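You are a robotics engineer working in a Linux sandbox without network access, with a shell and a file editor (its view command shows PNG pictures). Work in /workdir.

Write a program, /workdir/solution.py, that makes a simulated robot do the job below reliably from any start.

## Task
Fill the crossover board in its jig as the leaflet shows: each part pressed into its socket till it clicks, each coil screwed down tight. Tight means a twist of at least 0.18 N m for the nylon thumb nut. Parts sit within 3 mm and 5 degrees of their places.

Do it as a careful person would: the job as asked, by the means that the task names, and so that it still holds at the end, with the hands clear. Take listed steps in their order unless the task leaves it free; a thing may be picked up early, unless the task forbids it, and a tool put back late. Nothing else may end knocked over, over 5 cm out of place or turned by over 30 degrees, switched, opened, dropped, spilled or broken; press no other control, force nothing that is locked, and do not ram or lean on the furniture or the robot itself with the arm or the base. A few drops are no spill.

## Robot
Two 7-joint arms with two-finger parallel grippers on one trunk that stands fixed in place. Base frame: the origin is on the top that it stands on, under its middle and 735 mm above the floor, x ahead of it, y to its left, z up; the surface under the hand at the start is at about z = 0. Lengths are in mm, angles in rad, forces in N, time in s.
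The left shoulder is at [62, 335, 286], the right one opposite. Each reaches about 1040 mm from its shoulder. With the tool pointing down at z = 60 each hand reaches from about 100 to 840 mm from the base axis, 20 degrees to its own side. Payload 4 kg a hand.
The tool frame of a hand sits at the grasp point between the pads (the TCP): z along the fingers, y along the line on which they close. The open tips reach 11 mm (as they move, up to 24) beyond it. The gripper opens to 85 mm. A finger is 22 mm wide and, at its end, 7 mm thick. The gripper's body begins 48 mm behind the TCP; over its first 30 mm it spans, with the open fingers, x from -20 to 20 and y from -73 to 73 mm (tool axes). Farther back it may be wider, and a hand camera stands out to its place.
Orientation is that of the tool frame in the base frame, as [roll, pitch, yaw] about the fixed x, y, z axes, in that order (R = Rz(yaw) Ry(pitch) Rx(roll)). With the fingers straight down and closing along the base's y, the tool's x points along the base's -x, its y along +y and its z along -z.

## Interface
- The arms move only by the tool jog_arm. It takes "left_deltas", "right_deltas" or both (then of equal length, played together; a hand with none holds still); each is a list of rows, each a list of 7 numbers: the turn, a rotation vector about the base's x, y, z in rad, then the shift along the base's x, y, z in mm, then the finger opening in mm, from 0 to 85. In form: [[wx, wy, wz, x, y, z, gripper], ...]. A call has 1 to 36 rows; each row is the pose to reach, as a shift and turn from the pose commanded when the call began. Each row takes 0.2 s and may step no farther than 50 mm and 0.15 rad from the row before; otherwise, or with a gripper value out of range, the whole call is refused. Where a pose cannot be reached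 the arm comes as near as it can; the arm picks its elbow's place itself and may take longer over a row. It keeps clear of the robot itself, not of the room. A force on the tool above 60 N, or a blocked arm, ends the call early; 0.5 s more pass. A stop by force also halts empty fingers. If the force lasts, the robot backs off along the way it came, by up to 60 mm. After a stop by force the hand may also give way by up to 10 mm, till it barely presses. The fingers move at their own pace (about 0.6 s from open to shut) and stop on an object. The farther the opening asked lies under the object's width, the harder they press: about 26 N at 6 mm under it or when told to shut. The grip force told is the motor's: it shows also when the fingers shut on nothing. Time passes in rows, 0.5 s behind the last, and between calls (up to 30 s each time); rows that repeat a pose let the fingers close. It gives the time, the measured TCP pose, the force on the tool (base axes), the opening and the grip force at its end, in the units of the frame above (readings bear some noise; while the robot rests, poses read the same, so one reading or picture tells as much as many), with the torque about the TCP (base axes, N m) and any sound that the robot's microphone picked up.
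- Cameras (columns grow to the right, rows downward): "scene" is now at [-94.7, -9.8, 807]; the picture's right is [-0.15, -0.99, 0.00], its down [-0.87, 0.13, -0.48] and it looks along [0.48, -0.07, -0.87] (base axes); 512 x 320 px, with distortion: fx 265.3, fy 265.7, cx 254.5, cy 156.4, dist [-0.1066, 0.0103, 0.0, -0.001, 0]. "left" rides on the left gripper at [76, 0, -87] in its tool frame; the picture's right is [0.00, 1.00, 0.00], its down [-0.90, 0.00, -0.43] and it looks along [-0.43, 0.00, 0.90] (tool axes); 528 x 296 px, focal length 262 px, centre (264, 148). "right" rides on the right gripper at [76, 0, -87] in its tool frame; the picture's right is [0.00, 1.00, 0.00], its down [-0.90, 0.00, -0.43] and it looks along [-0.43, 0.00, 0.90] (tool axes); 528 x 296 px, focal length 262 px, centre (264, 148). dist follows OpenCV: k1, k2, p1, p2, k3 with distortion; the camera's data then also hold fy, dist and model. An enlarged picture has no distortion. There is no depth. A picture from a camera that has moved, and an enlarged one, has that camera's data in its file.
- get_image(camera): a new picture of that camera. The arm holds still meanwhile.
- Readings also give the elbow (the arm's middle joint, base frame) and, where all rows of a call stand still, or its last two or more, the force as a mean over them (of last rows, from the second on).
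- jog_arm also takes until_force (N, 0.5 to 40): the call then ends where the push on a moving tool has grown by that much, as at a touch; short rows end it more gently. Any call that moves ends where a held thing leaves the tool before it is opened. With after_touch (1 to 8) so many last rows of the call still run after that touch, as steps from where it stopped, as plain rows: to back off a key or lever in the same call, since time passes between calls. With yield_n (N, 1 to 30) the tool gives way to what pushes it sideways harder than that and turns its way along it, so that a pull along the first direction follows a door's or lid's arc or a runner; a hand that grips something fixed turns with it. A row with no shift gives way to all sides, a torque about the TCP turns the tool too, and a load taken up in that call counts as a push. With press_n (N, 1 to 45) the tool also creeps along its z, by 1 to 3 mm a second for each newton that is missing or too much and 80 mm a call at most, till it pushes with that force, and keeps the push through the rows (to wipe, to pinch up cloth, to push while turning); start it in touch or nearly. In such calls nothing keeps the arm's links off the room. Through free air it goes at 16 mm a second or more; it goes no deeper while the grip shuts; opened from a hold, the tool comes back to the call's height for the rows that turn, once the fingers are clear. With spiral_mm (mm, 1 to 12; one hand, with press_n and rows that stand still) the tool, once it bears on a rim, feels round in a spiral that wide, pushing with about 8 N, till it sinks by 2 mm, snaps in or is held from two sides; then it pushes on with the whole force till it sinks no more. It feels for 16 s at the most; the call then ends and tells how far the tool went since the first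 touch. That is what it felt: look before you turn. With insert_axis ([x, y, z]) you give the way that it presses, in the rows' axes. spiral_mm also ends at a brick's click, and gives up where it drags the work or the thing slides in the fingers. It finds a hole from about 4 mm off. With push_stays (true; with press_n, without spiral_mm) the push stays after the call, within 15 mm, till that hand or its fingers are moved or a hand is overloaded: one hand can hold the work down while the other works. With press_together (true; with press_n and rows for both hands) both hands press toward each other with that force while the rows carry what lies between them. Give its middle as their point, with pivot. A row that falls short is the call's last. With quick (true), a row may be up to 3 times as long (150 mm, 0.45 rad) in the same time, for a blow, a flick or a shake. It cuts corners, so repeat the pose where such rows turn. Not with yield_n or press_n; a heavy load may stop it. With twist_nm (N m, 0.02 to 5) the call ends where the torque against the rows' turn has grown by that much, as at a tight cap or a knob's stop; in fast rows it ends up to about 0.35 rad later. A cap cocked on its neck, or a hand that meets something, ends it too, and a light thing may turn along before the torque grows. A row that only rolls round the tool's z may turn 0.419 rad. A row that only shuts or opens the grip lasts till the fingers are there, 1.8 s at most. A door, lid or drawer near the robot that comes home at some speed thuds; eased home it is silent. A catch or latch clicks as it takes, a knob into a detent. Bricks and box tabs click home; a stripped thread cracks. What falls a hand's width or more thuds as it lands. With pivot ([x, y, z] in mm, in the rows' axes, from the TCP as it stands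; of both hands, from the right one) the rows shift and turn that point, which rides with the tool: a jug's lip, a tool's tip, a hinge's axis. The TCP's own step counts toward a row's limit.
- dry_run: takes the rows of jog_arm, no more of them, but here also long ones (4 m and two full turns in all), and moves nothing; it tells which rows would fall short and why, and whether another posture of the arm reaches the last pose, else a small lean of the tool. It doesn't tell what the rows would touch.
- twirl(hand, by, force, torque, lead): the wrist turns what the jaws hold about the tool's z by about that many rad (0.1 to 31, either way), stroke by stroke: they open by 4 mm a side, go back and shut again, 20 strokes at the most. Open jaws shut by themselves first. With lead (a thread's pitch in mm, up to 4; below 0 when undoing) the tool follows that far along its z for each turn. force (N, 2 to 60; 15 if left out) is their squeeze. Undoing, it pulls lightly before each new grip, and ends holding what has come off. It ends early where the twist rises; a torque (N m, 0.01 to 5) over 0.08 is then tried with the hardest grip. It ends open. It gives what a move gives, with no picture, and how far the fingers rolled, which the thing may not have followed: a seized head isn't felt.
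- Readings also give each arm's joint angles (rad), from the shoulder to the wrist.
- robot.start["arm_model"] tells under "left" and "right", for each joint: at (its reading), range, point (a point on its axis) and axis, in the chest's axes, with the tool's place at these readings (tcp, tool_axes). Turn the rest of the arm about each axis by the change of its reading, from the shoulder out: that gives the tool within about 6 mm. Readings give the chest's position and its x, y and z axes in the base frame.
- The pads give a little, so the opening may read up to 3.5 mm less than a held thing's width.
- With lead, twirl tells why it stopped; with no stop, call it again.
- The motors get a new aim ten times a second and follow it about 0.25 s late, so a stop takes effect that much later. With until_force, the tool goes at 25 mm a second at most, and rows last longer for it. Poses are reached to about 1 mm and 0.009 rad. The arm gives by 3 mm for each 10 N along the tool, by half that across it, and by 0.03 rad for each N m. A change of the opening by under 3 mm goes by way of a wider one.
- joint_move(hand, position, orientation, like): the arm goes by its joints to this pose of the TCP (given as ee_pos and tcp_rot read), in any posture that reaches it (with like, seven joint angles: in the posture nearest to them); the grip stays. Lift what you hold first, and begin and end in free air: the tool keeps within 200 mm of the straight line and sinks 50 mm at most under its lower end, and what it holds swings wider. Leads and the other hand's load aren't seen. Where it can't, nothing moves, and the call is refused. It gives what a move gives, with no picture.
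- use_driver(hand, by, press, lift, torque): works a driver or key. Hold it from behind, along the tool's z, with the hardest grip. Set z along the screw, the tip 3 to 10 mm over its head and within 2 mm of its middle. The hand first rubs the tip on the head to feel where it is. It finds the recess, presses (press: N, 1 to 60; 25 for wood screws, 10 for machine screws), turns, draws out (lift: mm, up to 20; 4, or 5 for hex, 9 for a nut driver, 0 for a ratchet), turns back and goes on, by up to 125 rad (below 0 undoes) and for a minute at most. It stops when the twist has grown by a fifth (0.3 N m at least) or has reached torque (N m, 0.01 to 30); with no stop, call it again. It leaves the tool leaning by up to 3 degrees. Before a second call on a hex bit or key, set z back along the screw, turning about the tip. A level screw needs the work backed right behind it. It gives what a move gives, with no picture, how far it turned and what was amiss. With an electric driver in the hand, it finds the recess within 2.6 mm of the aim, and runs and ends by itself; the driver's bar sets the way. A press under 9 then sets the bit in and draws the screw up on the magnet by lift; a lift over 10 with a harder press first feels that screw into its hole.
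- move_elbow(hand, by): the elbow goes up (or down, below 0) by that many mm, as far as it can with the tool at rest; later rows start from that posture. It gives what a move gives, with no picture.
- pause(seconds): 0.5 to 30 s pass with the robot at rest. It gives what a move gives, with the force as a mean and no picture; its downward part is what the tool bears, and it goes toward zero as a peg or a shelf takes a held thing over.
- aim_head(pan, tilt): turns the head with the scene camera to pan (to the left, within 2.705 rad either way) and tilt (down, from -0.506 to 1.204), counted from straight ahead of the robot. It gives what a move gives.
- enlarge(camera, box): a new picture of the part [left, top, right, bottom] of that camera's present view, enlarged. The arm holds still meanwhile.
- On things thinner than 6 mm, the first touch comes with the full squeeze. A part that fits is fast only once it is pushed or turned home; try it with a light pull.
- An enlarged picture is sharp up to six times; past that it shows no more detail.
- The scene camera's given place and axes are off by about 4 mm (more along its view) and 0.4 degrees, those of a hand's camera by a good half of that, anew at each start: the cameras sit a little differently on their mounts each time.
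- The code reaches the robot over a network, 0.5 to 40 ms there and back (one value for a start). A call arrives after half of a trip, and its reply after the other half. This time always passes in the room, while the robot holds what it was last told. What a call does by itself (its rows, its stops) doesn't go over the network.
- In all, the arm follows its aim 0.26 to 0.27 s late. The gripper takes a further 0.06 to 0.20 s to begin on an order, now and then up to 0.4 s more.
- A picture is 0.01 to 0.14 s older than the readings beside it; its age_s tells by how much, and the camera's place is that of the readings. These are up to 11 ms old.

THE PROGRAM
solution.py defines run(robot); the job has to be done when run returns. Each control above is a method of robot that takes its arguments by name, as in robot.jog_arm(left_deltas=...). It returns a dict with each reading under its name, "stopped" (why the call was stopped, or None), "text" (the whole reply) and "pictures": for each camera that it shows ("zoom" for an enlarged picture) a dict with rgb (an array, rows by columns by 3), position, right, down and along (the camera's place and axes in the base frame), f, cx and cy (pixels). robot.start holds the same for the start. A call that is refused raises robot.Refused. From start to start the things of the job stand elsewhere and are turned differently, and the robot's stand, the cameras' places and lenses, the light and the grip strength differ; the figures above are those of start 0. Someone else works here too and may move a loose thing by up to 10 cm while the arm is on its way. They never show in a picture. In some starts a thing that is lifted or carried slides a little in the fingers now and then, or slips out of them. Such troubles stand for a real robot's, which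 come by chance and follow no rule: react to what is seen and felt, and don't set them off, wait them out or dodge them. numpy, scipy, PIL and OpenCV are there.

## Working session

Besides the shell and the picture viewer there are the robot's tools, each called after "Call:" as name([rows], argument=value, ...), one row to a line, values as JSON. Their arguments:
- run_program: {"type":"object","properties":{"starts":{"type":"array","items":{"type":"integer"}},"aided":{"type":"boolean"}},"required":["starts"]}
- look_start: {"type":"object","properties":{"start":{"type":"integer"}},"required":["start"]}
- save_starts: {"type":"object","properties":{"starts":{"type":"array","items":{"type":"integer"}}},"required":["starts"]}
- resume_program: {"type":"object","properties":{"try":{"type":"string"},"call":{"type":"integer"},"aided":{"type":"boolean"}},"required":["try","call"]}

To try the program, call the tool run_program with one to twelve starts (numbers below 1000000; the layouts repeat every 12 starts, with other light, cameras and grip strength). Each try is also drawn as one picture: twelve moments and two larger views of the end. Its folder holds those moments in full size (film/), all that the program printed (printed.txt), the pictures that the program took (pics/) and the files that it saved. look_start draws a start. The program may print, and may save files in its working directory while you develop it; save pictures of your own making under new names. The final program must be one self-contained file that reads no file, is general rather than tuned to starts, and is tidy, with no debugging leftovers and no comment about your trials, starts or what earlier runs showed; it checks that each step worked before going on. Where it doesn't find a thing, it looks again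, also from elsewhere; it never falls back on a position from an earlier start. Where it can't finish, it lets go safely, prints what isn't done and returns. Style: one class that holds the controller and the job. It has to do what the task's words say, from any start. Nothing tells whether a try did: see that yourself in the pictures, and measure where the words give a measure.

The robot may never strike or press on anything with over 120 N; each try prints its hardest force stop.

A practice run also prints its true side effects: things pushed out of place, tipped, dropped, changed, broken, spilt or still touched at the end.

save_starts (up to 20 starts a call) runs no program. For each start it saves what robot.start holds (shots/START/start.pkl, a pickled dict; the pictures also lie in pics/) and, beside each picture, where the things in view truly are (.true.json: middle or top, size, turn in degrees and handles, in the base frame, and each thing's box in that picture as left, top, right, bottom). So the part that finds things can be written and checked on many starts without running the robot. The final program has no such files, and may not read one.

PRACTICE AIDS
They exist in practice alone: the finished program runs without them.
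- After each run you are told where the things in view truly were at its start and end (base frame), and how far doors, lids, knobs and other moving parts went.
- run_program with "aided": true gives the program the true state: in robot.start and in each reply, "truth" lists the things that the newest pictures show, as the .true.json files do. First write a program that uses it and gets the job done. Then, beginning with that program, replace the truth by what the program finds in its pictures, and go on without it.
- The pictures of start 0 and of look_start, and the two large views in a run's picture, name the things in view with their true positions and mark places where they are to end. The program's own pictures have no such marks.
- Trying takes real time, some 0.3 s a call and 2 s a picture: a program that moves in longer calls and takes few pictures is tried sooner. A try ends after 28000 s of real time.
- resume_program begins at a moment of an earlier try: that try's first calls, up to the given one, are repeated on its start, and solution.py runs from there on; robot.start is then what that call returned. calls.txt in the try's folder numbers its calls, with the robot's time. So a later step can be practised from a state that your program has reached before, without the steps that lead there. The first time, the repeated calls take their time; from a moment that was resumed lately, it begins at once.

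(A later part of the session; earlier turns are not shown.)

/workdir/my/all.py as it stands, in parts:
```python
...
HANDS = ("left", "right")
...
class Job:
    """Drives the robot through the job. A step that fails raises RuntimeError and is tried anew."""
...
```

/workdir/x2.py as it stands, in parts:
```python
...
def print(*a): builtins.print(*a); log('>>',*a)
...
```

```bash
cd /workdir && cat src/56_work.py src/58_job.py x2.py
```

```text
    # ------------------------------------------------------------ picking up and putting down

    def close_on(self, hand, width):
        """Close the fingers, and make sure that they hold something of this width."""
        self.set_grip(hand, width - SQUEEZE)
        if not -4.5 < self.now[hand + "_opening"] - width < 2.5:
            raise RuntimeError(f"the {hand} hand closed to {self.opening(hand)} mm on a width of {width:.0f} mm")

    def let_go(self, hand, play=8):
        """Open the fingers and draw them back."""
        self.load[hand] = None
        self.set_grip(hand, self.opening(hand) + play)
        self.slide(hand, backed(self.tool(hand), APPROACH), 20)

    def come_in(self, hand, goal):
        """Move the open fingers in along their own axis, and make sure that they meet nothing."""
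        for by, step in ((34, 12), (16, 4), (5, 3), (0, 2)):
            if self.slide(hand, backed(goal, by), step, until_force=4 if by < 30 else 8)["stopped"]:
                break
        if gap(self.tool(hand), goal)[0] > 2:
            raise RuntimeError(f"the {hand} hand met something {gap(self.tool(hand), goal)[0]:.0f} mm before its grip")

    def pick_up(self, thing, grip):
        hand, name, T = grip.hand, thing.name, thing.T
        self.park(other(hand))
        self.grip[hand] = grip.opening
        self.travel(hand, backed(T @ grip.T, APPROACH))
        view = self.close_up(hand, thing.place, 4 * KINDS[name].half.max() + 50)
        view.blinds += self.obstacles(thing)
        fit = judge(name, [view], lying_fit(name, [view], T, (1.2, 0.9, 0.6, 0.4)))
        thing.name, thing.failures = None, thing.failures + 1
        self.leads.append(thing.place)
        if fit.seen > 8 and (fit.quality < 0.2 or gap(fit.T, T)[0] > 1.5):
            raise RuntimeError(f"the {name} isn't where it was")
        self.failed_grips.append(T @ grip.T)
        self.come_in(hand, T @ grip.T)
        self.close_on(hand, grip.width)
        held = inverse(grip.T)
        held[[0, 2], 3] = (inverse(self.tool(hand)) @ T)[[0, 2], 3]
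        self.load[hand] = Record(name=name, T=held, width=grip.width, failures=thing.failures)
        self.forget(thing)
        self.leads.pop()
        if self.slide(hand, shifted(self.tool(hand), grip.lift), 5, until_force=12)["stopped"]:
            raise RuntimeError(f"the {name} caught on something")
        self.failed_grips.pop()

    def set_aside(self, hand):
        """Put the load down on a free spot of the bench."""
        load, (T, part) = self.load[hand], self.parking_place(hand)
        self.park(other(hand))
        self.travel(hand, shifted(T, 40 * Z))
        self.jog(hand, shifted(T, np.outer(np.r_[36:10:-4, 10:-3:-1.5], Z)), until_force=4)
        self.things.append(Record(name=None, colour=KINDS[load.name].colour, place=part[:3, 3], strength=2, failures=load.failures))
        self.let_go(hand, 16)

    def drag(self, thing, plan):
        """Bear on a part with the shut fingers, and slide it into the open."""
        hand = plan.hand
        self.park(other(hand))
        self.grip[hand] = 0
        self.travel(hand, backed(plan.T, APPROACH))
        thing.name, thing.failures = None, thing.failures + 1
        self.leads.append(thing.place)
        self.slide(hand, backed(plan.T, 6), 5, until_force=4)
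        self.slide(hand, backed(plan.T, -4), 1.5, until_force=3)
        self.jog(hand, straight(self.tool(hand), shifted(self.tool(hand), plan.by), 5), press_n=6, insert_axis=[0, 0, -1])
        self.slide(hand, backed(self.tool(hand), APPROACH), 20)
        thing.place = thing.place + plan.by
        self.examine(thing)
        self.scan(self.leads.pop())

    # ------------------------------------------------------------ from hand to hand

    def view_of_load(self, camera, hand):
        return self.close_up(camera, self.load_pose(hand)[:3, 3], 3 * KINDS[self.load[hand].name].half.max() + 55)

    def measure_load(self, hand, views):
        """Find how the load sits in the fingers."""
        load, tool = self.load[hand], self.tool(hand)
        fit = measure_held(load.name, views, tool, tool @ load.T)
        if fit.quality < 0.2:
            raise RuntimeError(f"the {load.name} can't be made out in the {hand} hand")
        load.T = inverse(tool) @ fit.T

    def inspect_load(self, hand, stations):
        """Measure the load with the other hand's camera from these poses, and with the hand's own."""
        views = []
        for T in stations:
            self.slide(other(hand), T)
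            views.append(self.view_of_load(other(hand), hand))
        views.append(self.view_of_load(hand, hand))
        self.measure_load(hand, views)
        self.load[hand].seen_at = self.load_in_own_view(hand, views[-1])

    def load_in_own_view(self, hand, view):
        """The load's pose in the tool frame as the hand's own camera alone puts it."""
        load, tool = self.load[hand], self.tool(hand)
        T = tool @ load.T
        prior = T, stiffness_of(tool[:3, :3], (2, 0.1, 2), (0.3, 5, 0.3))
        fits = [judge(load.name, [view], fine_fit(load.name, [view], T, prior, reaches)) for reaches in ((0.6, 0.4, 0.3), (3, 2, 1.2, 0.6, 0.4, 0.3))]
        return inverse(tool) @ rather(*fits).T

    def hand_over(self, giver, target):
        """Pass the load to the other hand, which takes it by its top end. Gives the poses for inspecting it."""
        taker, load, grip = other(giver), self.load[giver], self.present_grip(giver)
        plan = self.handover_plan(giver, load.name, grip, takeovers(load.name, grip.T, grip.width, 1.0, 5.5), target)
        if not plan:
            raise RuntimeError(f"the {load.name} can't be handed over")
        self.travel(giver, plan.T @ grip.T)
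        self.grip[taker] = round(plan.taker.width + 8)
        self.travel(taker, plan.T @ backed(plan.taker.T, APPROACH))
        self.measure_load(giver, [self.view_of_load(camera, giver) for camera in HANDS])
        goals = [self.load_pose(giver) @ option.T for option in takeovers(load.name, inverse(load.T), load.width, 1.2, 4.5)]
        goals = [T for T in goals if gap(T, self.tool(taker))[1] < 0.6]
        if not goals:
            raise RuntimeError(f"the {load.name} has slid too far for a handover")
        self.slide(taker, backed(goals[0], APPROACH))
        self.come_in(taker, goals[0])
        self.close_on(taker, plan.taker.width)
        held = inverse(goals[0]) @ self.load_pose(giver)
        held[[0, 2], 3] = (inverse(self.tool(taker)) @ self.load_pose(giver))[[0, 2], 3]
        self.load[taker] = Record(name=load.name, T=held, width=plan.taker.width, failures=load.failures)
        self.let_go(giver, 9 + load.width - self.opening(giver))
        return self.tool(taker), backed(self.tool(giver), 70 - APPROACH) @ pose(np.outer([45, -45], Y))

    # ------------------------------------------------------------ mounting

    def hover(self, hand, target):
        """Carry the load to above its place. Gives the pose that it is to get."""
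        seat = self.seating(hand, self.load[hand].name, self.present_grip(hand), target)
        if not seat:
            raise RuntimeError(f"the {hand} hand can't bring the {self.load[hand].name} to its place")
        self.park(other(hand))
        self.travel(hand, shifted(seat.T, 45 * Z))
        return seat.part

    def lower(self, hand, part, rim, inside):
        """Lower the load till it touches. It meets the rim at one height, and is inside below the other. Gives what was heard."""
        goal = part @ inverse(self.load[hand].T)
        self.settle(hand, shifted(goal, (rim + 4) * Z), 0.3)
        heights = np.r_[np.arange(rim + 3, rim - 7, -1), np.arange(rim - 8, -3, -2)]
        heard = self.jog(hand, shifted(goal, np.outer(heights, Z)), until_force=4)["text"]
        if self.height_over(hand, part) > inside:
            heard += self.press(hand, 10, spiral_mm=3)
        if self.height_over(hand, part) > inside:
            raise RuntimeError(f"the {self.load[hand].name} doesn't find its way in")
        return heard

    def press(self, hand, force, **options):
        return self.jog(hand, [self.tool(hand)] * 3, press_n=force, insert_axis=[0, 0, -1], **options)["text"]

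    def height_over(self, hand, part):
        return self.load_pose(hand)[2, 3] - part[2, 3]

    def put_on_stud(self, hand, target, rim, inside):
        part = self.hover(hand, target)
        self.measure_load(hand, [self.view_of_load(hand, hand)])
        self.lower(hand, part, rim, inside)
        return part

    def mount_coil(self, hand, target):
        return self.put_on_stud(hand, target, 2 * KINDS[self.load[hand].name].half[2] + STUD_EXCESS, 2.5)

    def mount_nut(self, hand, target):
        part = self.put_on_stud(hand, target, STUD_EXCESS, (STUD_EXCESS + THREAD_LENGTH) / 2)
        self.run_nut_down(hand, target[:3, 3])
        self.load[hand] = None
        for _ in range(4):
            reply = self.call("twirl", hand=hand, by=12, lead=1.0, torque=NUT_TORQUE)
            self.grip[hand] = self.opening(hand)
            if "rose to the torque" in reply["text"]:
                return part
            if "nothing" in reply["text"]:
                break
        self.miss(target[:3, 3])
        raise RuntimeError("the thumb nut doesn't get tight")

    def run_nut_down(self, hand, seat):
        """Turn the nut down, in wide strokes of the wrist, till it is about a turn short of its seat."""
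        width, height = self.load[hand].width, THREAD_LENGTH
        outward = axes(-Z, seat - self.arms[hand].shoulder)
        start = pose(seat + (tip_reach(width) - 3) * Z, turn(2, STROKE / 2) @ outward)
        stroke = max(spin_of(self.tool(hand)[:3, :3] @ outward.T)[2] + STROKE / 2, 0)
        while height > 1.9:
            angles = np.linspace(0, stroke, int(stroke / 0.41) + 2)[1:]
            on = pose(seat - np.outer(angles, Z) / (2 * np.pi), turn(2, -angles)) @ shifted(self.tool(hand), -seat)
            height, stroke = height - stroke / (2 * np.pi), STROKE
            back = shifted(start, height * Z) @ pose(R=turn(2, np.linspace(STROKE, 0, 12)))
            openings = [self.grip[hand]] * len(on) + [round(width + 8)] * (1 + len(back)) + [self.grip[hand]]
            if self.jog(hand, [*on, on[-1], *back, back[-1]], openings, twist_nm=0.15)["stopped"]:
                break

    def plug_in(self, giver, target):
        hand, name = other(giver), self.load[giver].name
        show, stations = self.hand_over(giver, target)
        for k in range(3):
            if k:
                self.travel(hand, show)
                self.travel(giver, stations[0])
            self.inspect_load(hand, stations)
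            part = self.hover(hand, target)
            if not self.has_slid(hand):
                break
        heard = self.lower(hand, part, PIN_LENGTH, PIN_LENGTH - 1.3)
        for force in (16, 28, 40):
            heard += self.press(hand, force)
            if "snap" in heard or "click" in heard:
                return part
        raise RuntimeError(f"the {name} doesn't click in")

    def has_slid(self, hand):
        """Whether the load's edges have moved in the picture of the hand's own camera since it was measured."""
        load, view = self.load[hand], self.view_of_load(hand, hand)
        before, now = (outline(load.name, self.tool(hand) @ T, view, view.blinds) for T in (load.seen_at, self.load_in_own_view(hand, view)))
        shifts = (now.pixels - before.pixels)[before.weight > 0, 1] / pixels_per_mm(view, self.load_pose(hand)[:3, 3])
        return len(shifts) > 0 and (abs(shifts.mean()) > 0.7 or np.abs(shifts).max() > 1.5)

    def stands_out(self, hand, name, part):
        """How far a mounted part stands above its place, as the hand's camera sees it; infinite if it isn't there."""
        views, prior = [self.close_up(hand, part[:3, 3], 4 * KINDS[name].half.max() + 50)], stiffness_of(np.eye(3), (0.2, 0.2, 5), (1, 1, 1))
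        for last in (False, True):
            views[-1].blinds += [s for thing in self.mounted if thing.T is not part for s in part_solids(thing.name, thing.T)[:1]]
            fits = [judge(name, views, fine_fit(name, views, T, (T, prior), (1.2, 0.9, 0.6, 0.4))) for T in shifted(part, np.outer([0, 2, 4, 6], Z))]
            fit = rather(fits[0], best_of(fits))
            height = fit.T[2, 3] - part[2, 3] if fit.quality > 0.15 else np.inf
            if height < 1.5 or last:
                return height
            views.append(self.look(hand, part[:3, 3], 200, 40, 135, views))

    # ------------------------------------------------------------ the job

    def find(self, name):
        """A measured part of this name, with all that lies round it measured too."""
        for search in (self.survey, lambda: self.survey(everywhere=True), None):
            while True:
                known = [thing for thing in self.things if thing.name == name]
                thing = min(known, key=lambda thing: thing.failures, default=None)
                spots = [spot for spot in self.things if not spot.name and
                         (np.linalg.norm(spot.place - thing.place) < 65 if thing else name in names_for(spot.colour))]
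                if spots:
                    self.examine(max(spots, key=lambda spot: spot.strength + (spot.colour == KINDS[name].colour)))
                elif thing:
                    return thing
                else:
                    break
            if search:
                search()
        raise LookupError(f"no {name} is to be found")

    def fetch(self, name, target):
        """Pick up a part by a grip from which it gets to its target. Gives the hand that has it."""
        for _ in range(5):
            thing = self.find(name)
            grips = [grip for hand in HANDS if (grip := self.grip_to_finish(hand, thing, target))]
            if grips:
                grip = min(grips, key=lambda grip: grip.cost)
                self.pick_up(thing, grip)
                return grip.hand
            self.make_room(thing)
        raise RuntimeError(f"there is no grip on the {name}")

    def make_room(self, thing):
        """Move a part to a free spot, or else the nearest part that can be moved."""
        near = [part for part in self.things if part.name and np.linalg.norm(part.place - thing.place) < 65]
        near.sort(key=lambda part: np.linalg.norm(part.place - thing.place))
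        for part in near:
            if grip := self.grip_to_move(part):
                self.pick_up(part, grip)
                return self.set_aside(grip.hand)
        for part in near:
            if plan := self.drag_plan(part):
                return self.drag(part, plan)
        thing.failures += 1
        raise RuntimeError(f"there is no room to grip the {thing.name}")

    def install(self, name, target):
        if name == "thumb nut" and not any(np.linalg.norm((coil.T - target)[:2, 3]) < 5 for coil in self.mounted):
            raise LookupError("a thumb nut's coil isn't on its stud")
        hand = self.fetch(name, target)
        if KINDS[name].pitch:
            hand, part = other(hand), self.plug_in(hand, target)
        else:
            part = self.mount_nut(hand, target) if name == "thumb nut" else self.mount_coil(hand, target)
        self.let_go(hand, 2 if name == "thumb nut" else 8)
        self.mounted.append(Record(name=name, T=part))
        height = self.stands_out(hand, name, part)
        if np.isinf(height):
            self.miss(self.mounted.pop().T[:3, 3])
            raise RuntimeError(f"the {name} isn't in its place")
        if height > 2.5:
            raise LookupError(f"the {name} stands {height:.0f} mm too high")

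    def recover(self):
        """Draw the hands back, put down what they hold, and look where something went missing."""
        for hand in sorted(HANDS, key=lambda hand: bool(self.load[hand])):
            T, load = self.tool(hand), self.load[hand]
            if not load and self.now[hand + "_opening"] > self.grip[hand] + 2.5:
                self.set_grip(hand, self.opening(hand) + 8)
            if self.room(hand, T, self.obstacles() + self.arm_solids(other(hand)) + self.load_solids(other(hand)), load=load) < 12:
                self.slide(hand, shifted(T, 45 * Z) if load else backed(T, APPROACH), 5, until_force=15)
        for hand in HANDS:
            if self.load[hand]:
                self.set_aside(hand)
        while self.leads:
            self.scan(self.leads.pop())

    def attempt(self, action, *arguments, tries=6):
        """Whether an action works in one of several tries."""
        for k in range(tries):
            try:
                if k:
                    self.recover()
                action(*arguments)
                return True
            except RuntimeError as trouble:
                print(f"Trouble at {self.now['time']:.0f} s: {trouble}.")
            except LookupError as lack:
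                print(f"Giving up a step: {lack}.")
                break
        return False

    def steps(self):
        """The parts in the leaflet's order, each with its pose in the board's frame."""
        return ([(name, pose((x, y, KINDS[name].half[2] - SOCKET_HEIGHT))) for name, x, y in STUDS]
                + [("thumb nut", pose((x, y, 2 * KINDS[name].half[2]))) for name, x, y in STUDS]
                + [(name, pose((x, y, KINDS[name].half[2]), turn(2, angle * DEG))) for name, x, y, angle in SOCKETS])

    def run(self):
        undone = self.steps()
        if self.attempt(self.find_the_board, tries=3) and self.attempt(self.survey, tries=3):
            self.to_do, undone = [(name, self.board @ T) for name, T in undone], []
            for step in self.steps():
                if not self.attempt(self.install, *self.to_do[0]):
                    undone.append(step)
                self.to_do.pop(0)
        self.attempt(self.recover, tries=2)
        for hand in HANDS:
            self.attempt(self.park, hand, tries=2)
        for name, T in undone:
            print(f"Not done: the {name} at {T[:2, 3].round()} on the board.")


def run(robot):
    Job(robot).run()


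import pickle, time, traceback, resource, os, builtins
np.set_printoptions(precision=2,suppress=True,linewidth=200)
LOG=open('log.txt','w',buffering=1)
def log(*a): builtins.print(*a,file=LOG)
def print(*a): builtins.print(*a); log('>>',*a)
def pack(v): return dict(png=cv2.imencode('.png',v.rgb)[1],f=v.f,centre=v.centre,T=v.T,blinds=[(s.T,s.half,s.is_round) for s in v.blinds])
def dump(tag,views,**k): pickle.dump(dict(k,views=[pack(v) for v in views]),open(f"d{J.now['time']:06.1f}_{tag}.pkl",'wb'))
def delta(A,B): D=inverse(A)@B; return f"d{D[:3,3]} r{spin_of(D[:3,:3])/DEG}"
def fs(f): return f"{f.name} q{f.quality:.2f} s{f.score:.0f} c{f.colour:.2f} w{f.seen:.0f}"
_mh,_id,_judge=measure_held,identify,judge
def measure_held(name,views,tool,T,*a):
    f=_mh(name,views,tool,T,*a); log('    held',fs(f),len(views),'vs prior (tool)',tool[:3,:3].T@(f.T-T)[:3,3],tool[:3,:3].T@spin_of(f.T[:3,:3]@T[:3,:3].T)/DEG,J.err(f)); dump('held',views,name=name,tool=tool,prior=T,T=f.T,truth=J.truth); return f
def identify(views,spot,levels,taken):
    F=_id(views,spot,levels,taken); log(f"  {J.now['time']:.0f} examine",spot.colour,spot.place.round(),levels,[fs(f)+f' {f.T[:3,3].round(1)} up{f.T[2,:3].round(1)}' for f in F])
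    if spot.failures or not F or min(f.quality for f in F)<.5: dump('exam',views,spot=vars(spot),fits=[vars(f) for f in F],levels=levels,truth=J.truth)
    return F
class Dbg(Job):
    t0=time.time(); counts={}; truth=None; n=0; lastviews=[]
    def err(self,f):
        if not self.truth: return ''
        c=placed(f.T,[(0,0,-3 if KINDS[f.name].pitch else 0)])[0]; d=min((c-t['centre'] for t in self.truth if 'centre' in t),key=np.linalg.norm,default=np.full(3,99))
        return f'ERR{d}' if np.linalg.norm(d)<15 else ''
    def call(self,control,**a):
        t=time.time(); s0=self.now['time']; Dbg.n+=1
        try: r=super().call(control,**a)
        finally: c=self.counts.setdefault(control,[0,0,0]); c[0]+=1; c[1]+=time.time()-t; c[2]+=self.now['time']-s0
        extra=[x for x in r['text'].split('\n') if x and not x.startswith(('left','right','time','chest','head','truth','stops so far'))] if control in('jog_arm','twirl','joint_move','move_elbow') else []
        opts={k:v for k,v in a.items() if not k.endswith('deltas')}
        if extra or control in('joint_move','twirl') or 'press_n' in a:
            h=a.get('hand') or [k[:-7] for k in a if k.endswith('deltas')][0]
            log(f"    {self.now['time']:.0f} #{Dbg.n} {control} {h} {opts if control!='joint_move' else ''} F{r[h+'_contact_force']} p{r[h+'_ee_pos']} op{r[h+'_opening']}",[e[:170] for e in extra])
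        t=r.get('truth')
        if t: Dbg.truth=t['things'] if isinstance(t,dict) else t
        return r
    def travel(self,hand,goal):
        try: return super().travel(hand,goal)
        except RuntimeError as e:
            if 'free way' in str(e): pickle.dump(dict({k:v for k,v in vars(self).items() if k not in('robot','now')},now={k:v for k,v in self.now.items() if k!='pictures'},args=(hand,goal)),open(f'way{self.now["time"]:04.0f}.pkl','wb'))
            raise
    def close_up(self,*a):
        v=super().close_up(*a); Dbg.lastviews=Dbg.lastviews[-1:]+[v]; return v
    def pick_up(self,t,g):
        T=t.T; name=t.name; log(f"  {self.now['time']:.0f} #{Dbg.n} pick {name} {g.hand} {t.place.round()} c{g.cost:.1f} tilt{np.degrees(np.arccos(-(T@g.T)[2,2])):.0f} play{(g.opening-g.width)/2:.0f} {'XYZ'[np.abs(g.T[:3,1]).argmax()]} grip{g.T[:3,3]} z{g.T[:3,2]}")
        try: super().pick_up(t,g)
        except RuntimeError: dump('pick',Dbg.lastviews[-1:],name=name,T=T,truth=self.truth); raise
    def come_in(self,h,goal):
        try: super().come_in(h,goal)
        finally: log('    in',h,delta(goal,self.tool(h)))
    def close_on(self,h,w):
        try: super().close_on(h,w)
        finally: log('    closed',h,w,self.now[h+'_opening'],self.now[h+'_gripper_force'],self.now[h+'_contact_force'])
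    def height_over(self,h,part):
        z=super().height_over(h,part); log('    height',delta(part,self.load_pose(h)),self.now[h+'_contact_force']); return z
    def has_slid(self,h):
        l=self.load[h]; s=super().has_slid(h); v=Dbg.lastviews[-1]; log('    slid',s,delta(l.seen_at,self.load_in_own_view(h,v)),'own-vs-all',delta(l.T,l.seen_at)); dump('hover',[v],name=l.name,T=self.load_pose(h),tool=self.tool(h),seen_at=l.seen_at,truth=self.truth); return s
    def stands_out(self,h,name,part):
        z=super().stands_out(h,name,part); log('    stands_out',z,self.err(Record(name=name,T=part))); dump('seat',Dbg.lastviews[-1:],name=name,T=part,truth=self.truth); return z
    def set_aside(self,h):
        log(f"  {self.now['time']:.0f} set_aside",h,self.load[h].name); super().set_aside(h); log('    at',self.things[-1].place)
    def scan(self,p,*a):
        n=len(self.things); r=super().scan(p,*a); log(f"  {self.now['time']:.0f} scan",p.round(),[(t.colour,t.place[:2].round().tolist()) for t in self.things[n:]]); return r
    def note_spots(self,plan):
        cv2.imwrite(f'plan{self.now["time"]:04.0f}.jpg',plan.rgb[:,:,::-1]); return super().note_spots(plan)
    def save(self,tag): pickle.dump({k:v for k,v in vars(self).items() if k not in('robot','now')},open(tag,'wb'))
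    def install(self,name,T):
        log(f"{self.now['time']:.0f} #{Dbg.n} real{time.time()-self.t0:.0f} INSTALL {name} {T[:3,3].round()}"); self.save(f'state{Dbg.n:04d}.pkl')
        try: super().install(name,T)
        except (RuntimeError,LookupError) as e:
            log('   ',[f.name for f in traceback.extract_tb(e.__traceback__)[1:]]); raise
        except Exception as e:
            log(traceback.format_exc()); raise RuntimeError(f'BUG {e!r}')
    def attempt(self,a,*b,tries=6): return super().attempt(a,*b,tries=min(tries,TRIES))
    def steps(self):
        S=super().steps(); return PICK(self,S)
TRIES=3
def PICK(j,S): return S
def run(robot):
    global J
    J=Dbg(robot)
    try: J.run()
    except Exception: print(traceback.format_exc())
    log({k:np.round(v).astype(int).tolist() for k,v in J.counts.items()}); print('sim',J.now['time'],'real',round(time.time()-J.t0),'cpu',round(time.process_time()),'MB',resource.getrusage(0).ru_maxrss//1000)
```

```bash
cd /workdir && cat t23.py t20.py sub.py lg.sh ev.py; ls runs/015_start*/way*.pkl; cat t17.py
```

```text
import glob,sys
exec(open('t20.py').read())
np.set_printoptions(precision=2,suppress=True,linewidth=200)
for f in sorted(glob.glob(sys.argv[1])):
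    j=load(f); hand,goal=j.args; start=j.tool(hand)
    solids=j.obstacles()+j.arm_solids(other(hand))+j.load_solids(other(hand))
    print(f,hand,'load',j.load[hand] and j.load[hand].name,'start',start[:3,3].round(),start[:3,2],'goal',goal[:3,3].round(),goal[:3,2],'other',j.tool(other(hand))[:3,3].round())
    print('   q0',j.joints(hand),*posture(j.arms[hand],start),'q1',*posture(j.arms[hand],goal))
    print('   ends',[round(j.room(hand,T,solids,load=j.load[hand]),1) for T in (start,goal)],[round(j.limb_room(hand,q,solids),1) for q in (j.joints(hand),posture(j.arms[hand],goal)[0])])
    for height, hub in DETOURS[:12]:
        up, over = ([shifted(T, (height - T[2, 3]) * Z)] if height > T[2, 3] + 5 else [] for T in (start, goal))
        route = j.route(hand, up + ([j.outward(hand,*hub)] if hub else []) + over + [goal])
        if route:
            r=[j.room(hand,T,solids,load=j.load[hand]) for T in route[1]]; k=np.argmin(r); P=placed(route[1][k],np.vstack(hand_skin(j.grip[hand]))); s=min(solids,key=lambda s:distance_to([s],P).min())
            print(f'     {height} {hub} room {min(r):.0f} at {k}/{len(r)} by {s.T[:3,3].round()} {s.half.round()} limb {j.limb_room(hand, route[0], solids):.0f}')
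exec(open('/workdir/ev.py').read())
st=pickle.load(open('shots/0/start.pkl','rb'))
class Rb: start=st
def load(f):
    j=Job(Rb); vars(j).update(pickle.load(open(f,'rb'))); return j
def sub(p,*pairs):
    p='/workdir/'+p if p[0]!='/' else p; s=open(p).read()
    for a,b in pairs:
        assert s.count(a)==1,(p,a,s.count(a))
        s=s.replace(a,b)
    open(p,'w').write(s)
#!/bin/bash
sed -e 's/the force on the tool changed by as much as was asked.*/FORCE/' -e 's/; the commanded pose.*//' -e "s/'insert_axis': \[0, 0, -1\]//" -e 's/  */ /g' "$@" | uniq | cut -c1-260
exec(open('/workdir/off.py').read())
import sys
def unpack(d): return new_view(cv2.imdecode(d['png'],1),d['f'],d['centre'],d['T'],[solid(*b) for b in d['blinds']])
TN={'large copper coil':'large coil','medium copper coil':'medium coil','small copper coil':'small coil','ceramic resistor':'resistor','plug-in fuse':'fuse'}
def tname(n): return 'thumb nut' if 'nut' in n else TN.get(n,n)
def truths(L):
    tr=[]
    for t in L['truth']:
        for x in t:
            if not any(y['name']==x['name'] and np.linalg.norm(np.subtract(y['centre'],x['centre']))<6 for y in tr): tr.append(x)
    return tr
runs/015_start25/way2097.pkl
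runs/015_start27/way0138.pkl
runs/015_start32/way1791.pkl
runs/015_start32/way1809.pkl
# kinematic mock: runs the whole job offline on the measured layouts
exec(open('/workdir/t15.py').read().split("def one")[0])
import traceback
def judge(name,views,T): return Record(name=name,T=T,quality=1,score=99,seen=50)
def lying_fit(name,views,T,r=None): return T
class Fake(Job):
    def call(self,control,**a):
        now=dict(self.now); now['stopped']=None; now['text']='snap rose to the torque'
        if control=='dry_run': return {}
        if control=='jog_arm':
            for h in HANDS:
                if h+'_deltas' in a:
                    rows=np.array(a[h+'_deltas']); assert 0<len(rows)<=36,len(rows)
                    R=np.vstack([np.eye(3)[None],spin(rows[:,:3])]); P=np.vstack([[0,0,0],rows[:,3:6]])
                    d=np.linalg.norm(np.diff(P,axis=0),axis=1).max(); w=np.linalg.norm(spin_of(R[1:]@np.swapaxes(R[:-1],1,2)),axis=1).max()
                    if d>50 or w>(.419 if 'twist_nm' in a else .15): self.out.append(f'  STEP {d:.0f} {w:.2f} {[f.name for f in traceback.extract_stack()[-6:-1]]}')
                    T=self.tool(h); path=pose(T[:3,3]+P,R@T[:3,:3]); T=path[-1]
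                    if 'twist_nm' in a:
                        r=self.room(h,path,self.obstacles()[:-1] if 0 else [s for s in self.obstacles() if distance_to([s],T[:3,3])>40],32); q,s=posture(self.arms[h],path)
                        self.sweep=min(getattr(self,'sweep',99),r); self.sw2=max(getattr(self,'sw2',0),s.max())
                    if 'until_force' in a and self.load[h] and self.load[h].name=='thumb nut' and rows[-1,5]<-14 and len(rows)<16: T=shifted(T,8.5*Z)
                    now[h+'_ee_pos']=T[:3,3]; now[h+'_tcp_rot']=Rotation.from_matrix(T[:3,:3]).as_euler('xyz'); now[h+'_joint angles']=posture(self.arms[h],T)[0]
                    now[h+'_opening']=self.load[h].width if self.load[h] else rows[-1,6]; now['time']+=.5+.2*len(rows)
        self.now=now; return now
    def travel(self,hand,goal):
        try: return super().travel(hand,goal)
        except RuntimeError:
            pickle.dump(dict({k:v for k,v in vars(self).items() if k!='robot'},args=(hand,goal)),open(f'my/way_{self.board[1,3]:.0f}_{self.now["time"]:.0f}.pkl','wb')); raise
    def close_on(self,h,w): self.grip[h]=round(w-9); self.now[h+'_opening']=w
    def picture(self,c,box): self.pics+=1; return Record(blinds=[],T=self.tool(c)@self.mounts[c])
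    def measure_load(self,h,v): pass
    def load_in_own_view(self,h,v): return None
    def has_slid(self,h): return False
    def stands_out(self,*a): return 0
    def survey(self,everywhere=False): pass
    def scan(self,p): pass
    def pick_up(self,t,g): super().pick_up(t,g)
    def parking_place(self,h):
        T,P=super().parking_place(h); self.last=(self.load[h].name,P); self.lasts.append(self.last); self.out.append(f'  aside {h} {self.last[0]} from {self.load_pose(h)[:2,3].round()} {P[:3,3].round()} up {P[2,:3].round(1)}'); return T,P
    def drag(self,t,p): self.out.append(f'  drag {t.name} {t.place.round()} {p.by} room {p.room:.0f}'); self.lasts.append((t.name,shifted(t.T,p.by))); super().drag(t,p)
    def examine(self,s):
        h=self.looking_hand(s.place,200,22,s); self.park(other(h)); v=[]
        for _ in range(2): v.append(self.look(h,s.place,200,22,135,v,s))
        s.name,s.T=min(self.lasts[::-1],key=lambda l:np.linalg.norm(l[1][:3,3]-s.place))
def one(a):
    out,tr=a
    if not out: return ''
    w=world(out); j=Fake(Rb); j.board,j.leaflet,j.fixtures,j.things=w.board,w.leaflet,w.fixtures,w.things; j.out=[]; j.lasts=[]; j.pics=0; t0=time.process_time()
    for t in j.things: t.failures=0; t.strength=1; t.colour=KINDS[t.name].colour
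    for i,(n,T) in enumerate(j.steps()):
        j.to_do=[(a,j.board@b) for a,b in j.steps()[i:]]
        try: j.install(n,j.board@T)
        except LookupError: j.mounted.append(Record(name=n,T=j.board@T))
        except RuntimeError as e:
            pickle.dump(dict({k:v for k,v in vars(j).items() if k!='robot'},args=(n,j.board@T)),open(f'my/fail_{out[0][0][-2:]}_{n[:3]}{T[1,3]:.0f}.pkl','wb')); j.things=[t for t in j.things if t.name]
            j.out.append(f'  {n} {T[:2,3]}: {e} {[f.name for f in traceback.extract_tb(e.__traceback__)[1:]]}'); j.load=dict.fromkeys(HANDS); j.mounted.append(Record(name=n,T=j.board@T))
            for h in HANDS:
                Tt=j.rest_pose(h); j.now[h+'_ee_pos']=Tt[:3,3]; j.now[h+'_tcp_rot']=Rotation.from_matrix(Tt[:3,:3]).as_euler('xyz'); j.now[h+'_joint angles']=posture(j.arms[h],Tt)[0]
    return f"{out[0][0]} sim {j.now['time']:.0f} pics {j.pics} cpu {time.process_time()-t0:.0f} sweep {getattr(j,'sweep',0):.0f} {getattr(j,'sw2',0):.1f}\n"+'\n'.join(j.out)
if __name__=='__main__':
    for s in Pool(2).imap(one,[R[int(a)] for a in sys.argv[1:]] or R): print(s,flush=True)
```

```bash
cd /workdir && cat off.py; export OMP_NUM_THREADS=1; python t23.py 'runs/015_start*/way*.pkl' | cut -c1-260; python - <<'E'
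exec(open('/workdir/t20.py').read())
j=Job(Rb)
for h in HANDS:
    a=j.arms[h]; print(h,a.axis,a.sign,a.base,a.links.round(1).tolist(),a.low,a.high,a.shoulder,a.upper,a.fore,a.hand)
E
```

```text
import pickle,glob,time,json
open('/workdir/my/all.py','w').write(''.join(open(f).read() for f in sorted(glob.glob('/workdir/src/*.py')))); exec(compile(open('/workdir/my/all.py').read(),'/workdir/my/all.py','exec'))
np.set_printoptions(precision=2,suppress=True,linewidth=200)
def draw(name,T,v,im=None,col=(0,255,0)):
    im=v.rgb[:,:,::-1].copy() if im is None else im; o=outline(name,T,v,v.blinds)
    for p,w in zip(o.pixels,o.weight):
        if w>0: cv2.circle(im,(int(round(p[0]*8)),int(round(p[1]*8))),10,col if w>.5 else (0,200,255),-1,cv2.LINE_AA,3)
    return im
def tile(ims,cols,scale=1,out='/workdir/my/a.png'):
    h,w=ims[0].shape[:2]; ims=[cv2.resize(i,(int(w*scale),int(h*scale)),interpolation=cv2.INTER_AREA) for i in ims]
    while len(ims)%cols: ims.append(ims[0]*0)
    cv2.imwrite(out,np.vstack([np.hstack(ims[i:i+cols]) for i in range(0,len(ims),cols)]))
def label(im,t): cv2.putText(im,t,(3,16),0,.55,(0,0,0),3); cv2.putText(im,t,(3,16),0,.55,(0,255,255),1); return im
def big(name,T,v,size=440,mm=26):
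    c=project(v,T[:3,3]); s=size/(2*mm*pixels_per_mm(v,T[:3,3])); M=np.array([[s,0,size/2-s*c[0]],[0,s,size/2-s*c[1]]])
    w=Record(**vars(v)); w.rgb=cv2.warpAffine(v.rgb,M,(size,size),flags=cv2.INTER_CUBIC); w.f=v.f*s; w.centre=v.centre*s+M[:,2]
    return draw(name,T,w)
runs/015_start25/way2097.pkl right load None start [ 424. -408.  111.] [ 0.01 -0.   -1.  ] goal [  -5. -231.  120.] [ 0.49 -0.49 -0.72] other [223. 695. 300.]
   q0 [ 0.13  0.45  0.46  2.06 -0.31  0.69 -0.52] [-0.21  0.43  0.    2.04  0.    0.66 -0.84] 0.0 q1 [ 2.28  0.57 -0.    2.23  0.06  1.1   1.86] 0.15124948981285277
   ends [np.float64(20.0), np.float64(20.0)] [np.float64(46.0), np.float64(35.9)]
     0 None room -24 at 37/44 by [-73.   0. 365.] [ 22.  22. 293.] limb -59
     90 None room -24 at 37/44 by [-73.   0. 365.] [ 22.  22. 293.] limb -59
     130 None room -23 at 37/44 by [-73.   0. 365.] [ 22.  22. 293.] limb -59
     180 None room -19 at 39/47 by [-73.   0. 365.] [ 22.  22. 293.] limb -53
     130 (-15, 380, 230) room -26 at 39/45 by [-73.   0. 365.] [ 22.  22. 293.] limb -62
     250 None room -12 at 41/50 by [-73.   0. 365.] [ 22.  22. 293.] limb -46
     200 (-15, 380, 230) room -22 at 40/48 by [-73.   0. 365.] [ 22.  22. 293.] limb -53
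     330 None room 0 at 44/54 by [-73.   0. 365.] [ 22.  22. 293.] limb -37
     0 (-20, 450, 180) room -26 at 33/44 by [-73.   0. 365.] [ 22.  22. 293.] limb -69
     0 (-20, 450, 320) room -26 at 36/44 by [-73.   0. 365.] [ 22.  22. 293.] limb -64
     0 (-20, 320, 180) room -18 at 38/44 by [-73.   0. 365.] [ 22.  22. 293.] limb -54
     0 (-20, 320, 320) room -24 at 38/44 by [-73.   0. 365.] [ 22.  22. 293.] limb -64
runs/015_start27/way0138.pkl left load None start [-55. 169. 123.] [ 0.38  0.   -0.93] goal [223. 696. 300.] [ 0.  0. -1.] other [ 225. -696.  299.]
   q0 [ 2.2   0.35 -0.41  2.31  0.43  0.89 -1.37] [ 2.53  0.32  0.    2.32  0.29  0.84 -1.19] 0.6800635517410718 q1 [-1.15  0.23  0.    1.61  0.    1.3   0.  ] 0.0
   ends [np.float64(20.0), np.float64(20.0)] [np.float64(46.0), np.float64(46.0)]
     0 None room -21 at 2/29 by [-73.   0. 365.] [ 22.  22. 293.] limb -22
     90 None room -21 at 2/29 by [-73.   0. 365.] [ 22.  22. 293.] limb -22
     130 None room -17 at 2/29 by [-73.   0. 365.] [ 22.  22. 293.] limb -22
     180 None room -9 at 3/30 by [-73.   0. 365.] [ 22.  22. 293.] limb -13
     130 (-15, 380, 230) room -19 at 2/30 by [-73.   0. 365.] [ 22.  22. 293.] limb -22
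     250 None room -15 at 5/31 by [-73.   0. 365.] [ 22.  22. 293.] limb 2
     200 (-15, 380, 230) room -13 at 4/32 by [-73.   0. 365.] [ 22.  22. 293.] limb -13
     330 None room -4 at 6/33 by [-73.   0. 365.] [ 22.  22. 293.] limb 13
     0 (-20, 450, 180) room -24 at 3/34 by [-73.   0. 365.] [ 22.  22. 293.] limb -42
     0 (-20, 450, 320) room -27 at 2/34 by [-73.   0. 365.] [ 22.  22. 293.] limb -49
     0 (-20, 320, 180) room -18 at 2/28 by [-73.   0. 365.] [ 22.  22. 293.] limb -8
     0 (-20, 320, 320) room -22 at 1/28 by [-73.   0. 365.] [ 22.  22. 293.] limb -19
runs/015_start32/way1791.pkl right load None start [133.  -0. 108.] [-0.  0. -1.] goal [  -3. -233.  122.] [ 0.49 -0.49 -0.72] other [222. 695. 299.]
   q0 [ 1.09  0.41 -0.34  2.14  0.23  0.62  1.04] [ 1.35  0.38 -0.    2.15 -0.01  0.6   1.28] 0.006524784669333136 q1 [ 2.28  0.56 -0.    2.24  0.06  1.1   1.86] 0.15303299019078057
   ends [np.float64(20.0), np.float64(20.0)] [np.float64(46.0), np.float64(35.4)]
     0 None room -26 at 5/15 by [-73.   0. 365.] [ 22.  22. 293.] limb -53
     90 None room -26 at 5/15 by [-73.   0. 365.] [ 22.  22. 293.] limb -53
     130 None room -27 at 3/16 by [-73.   0. 365.] [ 22.  22. 293.] limb -52
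     180 None room -24 at 6/18 by [-73.   0. 365.] [ 22.  22. 293.] limb -49
     130 (-15, 380, 230) room -24 at 47/53 by [-73.   0. 365.] [ 22.  22. 293.] limb -62
     250 None room -19 at 9/22 by [-73.   0. 365.] [ 22.  22. 293.] limb -41
     200 (-15, 380, 230) room -19 at 49/57 by [-73.   0. 365.] [ 22.  22. 293.] limb -50
     330 None room -4 at 11/26 by [-73.   0. 365.] [ 22.  22. 293.] limb -32
     0 (-20, 450, 180) room -26 at 45/51 by [-73.   0. 365.] [ 22.  22. 293.] limb -70
     0 (-20, 450, 320) room -26 at 46/51 by [-73.   0. 365.] [ 22.  22. 293.] limb -67
     0 (-20, 320, 180) room -15 at 45/51 by [-73.   0. 365.] [ 22.  22. 293.] limb -52
     0 (-20, 320, 320) room -26 at 44/51 by [-73.   0. 365.] [ 22.  22. 293.] limb -62
runs/015_start32/way1809.pkl right load None start [-10. 143.  95.] [-0.  0. -1.] goal [  -3. -233.  122.] [ 0.49 -0.49 -0.72] other [222. 695. 299.]
   q0 [ 1.42  0.7  -0.47  1.68  0.39  0.85  1.09] [ 1.71  0.64  0.    1.7  -0.    0.8   1.43] 0.0 q1 [ 2.28  0.56 -0.    2.24  0.06  1.1   1.86] 0.15303299019078057
   ends [np.float64(20.0), np.float64(20.0)] [np.float64(46.0), np.float64(35.4)]
     0 None room -28 at 4/11 by [-73.   0. 365.] [ 22.  22. 293.] limb -59
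     90 None room -28 at 4/11 by [-73.   0. 365.] [ 22.  22. 293.] limb -59
     130 None room -27 at 5/12 by [-73.   0. 365.] [ 22.  22. 293.] limb -59
     180 None room -27 at 7/15 by [-73.   0. 365.] [ 22.  22. 293.] limb -66
     130 (-15, 380, 230) room -25 at 52/58 by [-73.   0. 365.] [ 22.  22. 293.] limb -62
     250 None room -27 at 6/18 by [-73.   0. 365.] [ 22.  22. 293.] limb -59
     200 (-15, 380, 230) room -19 at 54/62 by [-73.   0. 365.] [ 22.  22. 293.] limb -51
     330 None room -26 at 11/22 by [-73.   0. 365.] [ 22.  22. 293.] limb -66
     0 (-20, 450, 180) room -25 at 50/56 by [-73.   0. 365.] [ 22.  22. 293.] limb -69
     0 (-20, 450, 320) room -26 at 51/56 by [-73.   0. 365.] [ 22.  22. 293.] limb -67
     0 (-20, 320, 180) room -16 at 49/56 by [-73.   0. 365.] [ 22.  22. 293.] limb -51
     0 (-20, 320, 320) room -25 at 49/56 by [-73.   0. 365.] [ 22.  22. 293.] limb -62
left [2 1 2 1 2 1 2] [-1.  1.  1.  1.  1.  1.  1.] [ 60.1 329.9 157.5] [[0.1, 5.3, 128.3], [-0.1, 6.4, 210.4], [-0.0, -6.3, 210.4], [0.0, -6.5, 208.4], [-0.1, -0.1, 106.0], [-0.0, -0.2, 167.5], [-0.0, -0.0, 142.0]] [-3.05 -2.2  -3.05  0.03 -3.05 -2.04 -3.05] [3.05 2.2  3.05 2.53 3.05 2.04 3.05] [ 60.1 329.9 285.8] 420.728033649697 314.3753475011806 309.49999931914897
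right [2 1 2 1 2 1 2] [ 1.  1. -1.  1. -1.  1. -1.] [  60.1 -330.1  157.5] [[-0.0, -5.3, 128.3], [0.0, -6.4, 210.4], [0.0, 6.4, 210.4], [0.0, 6.4, 208.4], [0.0, 0.1, 106.1], [0.1, 0.2, 167.4], [0.0, 0.0, 142.1]] [-3.05 -2.2  -3.05  0.03 -3.05 -2.04 -3.05] [3.05 2.2  3.05 2.53 3.05 2.04 3.05] [  60.1 -330.1  285.8] 420.85395041629334 314.45726675292667 309.49998626289266
```

```bash
cd /workdir && grep -h "held" runs/015_start*/log.txt | grep -E "coil|nut" | sed -e 's/  */ /g' | awk '{print}' | cut -c1-150 | sort | awk 'NR%1==0' | python3 -c "
import sys,re,numpy as np
R={}
for l in sys.stdin:
    m=re.match(r' ?held (.*?) q([-\d.]+).*\(tool\) \[(.*?)\] \[(.*?)\]',l)
    R.setdefault(m[1],[]).append([float(m[2])]+[float(x) for x in (m[3]+' '+m[4]).split()])
np.set_printoptions(precision=1,suppress=True,linewidth=200)
for k,v in R.items():
    v=np.array(v); d=np.linalg.norm(v[:,1:4],axis=1); print(k,np.sort(d),np.sort(np.abs(v[:,5]))); print(v[(d>1.5)|(np.abs(v[:,5])>3)])
"; cat t25.py; python t25.py 'runs/015_start*' | grep -i blue | cut -c1-200
```

```text
large coil [0.1 0.2 0.2 0.3 0.3 0.4 0.4 0.5 0.5 0.7] [0.1 0.1 0.2 0.2 0.3 0.4 0.5 0.6 0.6 1.1]
[]
medium coil [0.1 0.2 0.2 0.2 0.4 0.4 0.4 0.7 1.4] [0.  0.1 0.1 0.2 0.3 0.3 0.6 0.6 0.7]
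[]
small coil [0.2 0.3 0.3 0.4 0.5 0.5 0.6 0.6 0.7] [0.1 0.1 0.1 0.2 0.3 0.4 0.6 0.7 0.7]
[]
thumb nut [0.1 0.2 0.2 0.2 0.3 0.3 0.3 0.4 0.5 0.5 0.6 0.6 0.6 0.6 0.6 0.7 0.7 0.7 0.8 0.8 0.8 0.8 0.8 0.9 0.9 1.  1.1 1.1 1.3 8.1] [0.  0.  0.1 0.2 0.3 0.4 0.4 0.4 0.5 0.5 0.5 0.5 0.6 0.6 0.6 0.7 0.7 0.8 0.8 0.8 0.9 0.9 0.9 1.  1.  1.  1.1 1.2 1.3 5.1]
[[ 0.4 -6.8 -0.   4.4  0.2 -5.1  7.8]]
import glob,re,sys,collections
S=collections.defaultdict(list)
for f in sorted(glob.glob(sys.argv[1]+'/log.txt')):
    name=None
    for l in open(f):
        m=re.search(r'INSTALL ([a-z ]+) \[',l)
        if m: name=m[1].split()[-1] if 'capac' not in m[1] else m[1].split()[0]; S[name].append('')
        elif 'spiral_mm' in l:
            m=re.search(r'first touch: \[([^\]]*)\]',l); S[name][-1]+=f"[{f.split('start')[1][:-8]}:{l.split()[0]} "+(m[1].replace(' ','') if m else '-')+']'
        elif 'slid True' in l: S[name][-1]+='(slid)'
        elif "'press_n': 28" in l: S[name][-1]+='!28'
for k,v in S.items(): print(k,len(v),' '.join(x for x in v if x))
blue 29 [24:1442 0.8,-3.2,-7.5] [26:1911 -2.5,-0.8,-6.5] [26:2019 0.6,0.3,-5.3] [28:1336 1.4,-3.7,-8.8] [28:1421 -0.2,1.3,-5.9] [29:1588 -0.6,0.5,-4.1] [29:1682 -0.4,-0.4,-4.8] [30:1330 -0.4,-0.2,-5.2
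```

```bash
cd /workdir && for s in 24 26 32; do echo == $s; grep -n ">>" runs/015_start$s/log.txt | cut -c1-140; done; grep -h ">>" runs/015_start{25,28,29,30,31,33}/log.txt | cut -c1-140
```

```text
== 24
172:>> Trouble at 1225 s: jog_arm was refused: row 5 steps farther than a row can; nothing moved.
182:>> Trouble at 1289 s: the yellow capacitor slipped out of the left hand.
220:>> Trouble at 1502 s: the blue capacitor isn't where it was.
228:>> Trouble at 1564 s: the blue capacitor isn't where it was.
236:>> Trouble at 1620 s: the blue capacitor isn't where it was.
264:>> Trouble at 1796 s: the green terminal block slipped out of the left hand.
316:>> Not done: the blue capacitor at [   0. -114.] on the board.
318:>> sim 2123.6 real 3409 cpu 386 MB 329
== 26
46:>> Trouble at 330 s: the thumb nut slipped out of the right hand.
244:>> Trouble at 1815 s: the left hand met something 3 mm before its grip.
320:>> Trouble at 2222 s: the right hand met something 2 mm before its grip.
327:>> Trouble at 2272 s: the left hand met something 2 mm before its grip.
333:>> Trouble at 2327 s: the grey terminal block isn't where it was.
350:>> Not done: the grey terminal block at [-48. -22.] on the board.
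352:>> sim 2415.0 real 3651 cpu 365 MB 353
== 32
176:>> Trouble at 1225 s: the yellow capacitor isn't where it was.
186:>> Trouble at 1276 s: the yellow capacitor slipped out of the left hand.
188:>> Trouble at 1276 s: the left hand was stopped: stopped in row 1 (left hand): the held thing left the tool; the commanded pose is now t
279:>> Trouble at 1783 s: the grey terminal block slipped out of the right hand.
284:>> Trouble at 1791 s: the right hand finds no free way.
289:>> Trouble at 1809 s: the right hand finds no free way.
290:>> Not done: the yellow capacitor at [  0. -76.] on the board.
291:>> Not done: the grey terminal block at [ -48. -110.] on the board.
293:>> sim 1821.7 real 2720 cpu 222 MB 304
>> Trouble at 434 s: jog_arm was refused: row 1 steps farther than a row can; nothing moved.
>> Trouble at 1205 s: the yellow capacitor has slid too far for a handover.
>> Trouble at 2097 s: the right hand finds no free way.
>> sim 2246.1 real 3438 cpu 333 MB 308
>> Trouble at 300 s: jog_arm was refused: row 2 steps farther than a row can; nothing moved.
>> sim 1814.5 real 2751 cpu 210 MB 309
>> Trouble at 100 s: the large coil isn't where it was.
>> Trouble at 107 s: jog_arm was refused: row 11 steps farther than a row can; nothing moved.
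>> Trouble at 1367 s: the yellow capacitor isn't where it was.
>> sim 2083.6 real 3167 cpu 276 MB 329
>> Trouble at 142 s: the medium coil isn't where it was.
>> Trouble at 925 s: the red capacitor slipped out of the right hand.
>> Trouble at 932 s: jog_arm was refused: row 18 steps farther than a row can; nothing moved.
>> Trouble at 1434 s: the blue capacitor doesn't click in.
>> Trouble at 1539 s: the blue capacitor doesn't click in.
>> sim 1960.6 real 3121 cpu 230 MB 337
>> sim 1899.4 real 2800 cpu 213 MB 327
>> Trouble at 1216 s: the yellow capacitor caught on something.
>> sim 1935.4 real 3011 cpu 216 MB 309
```

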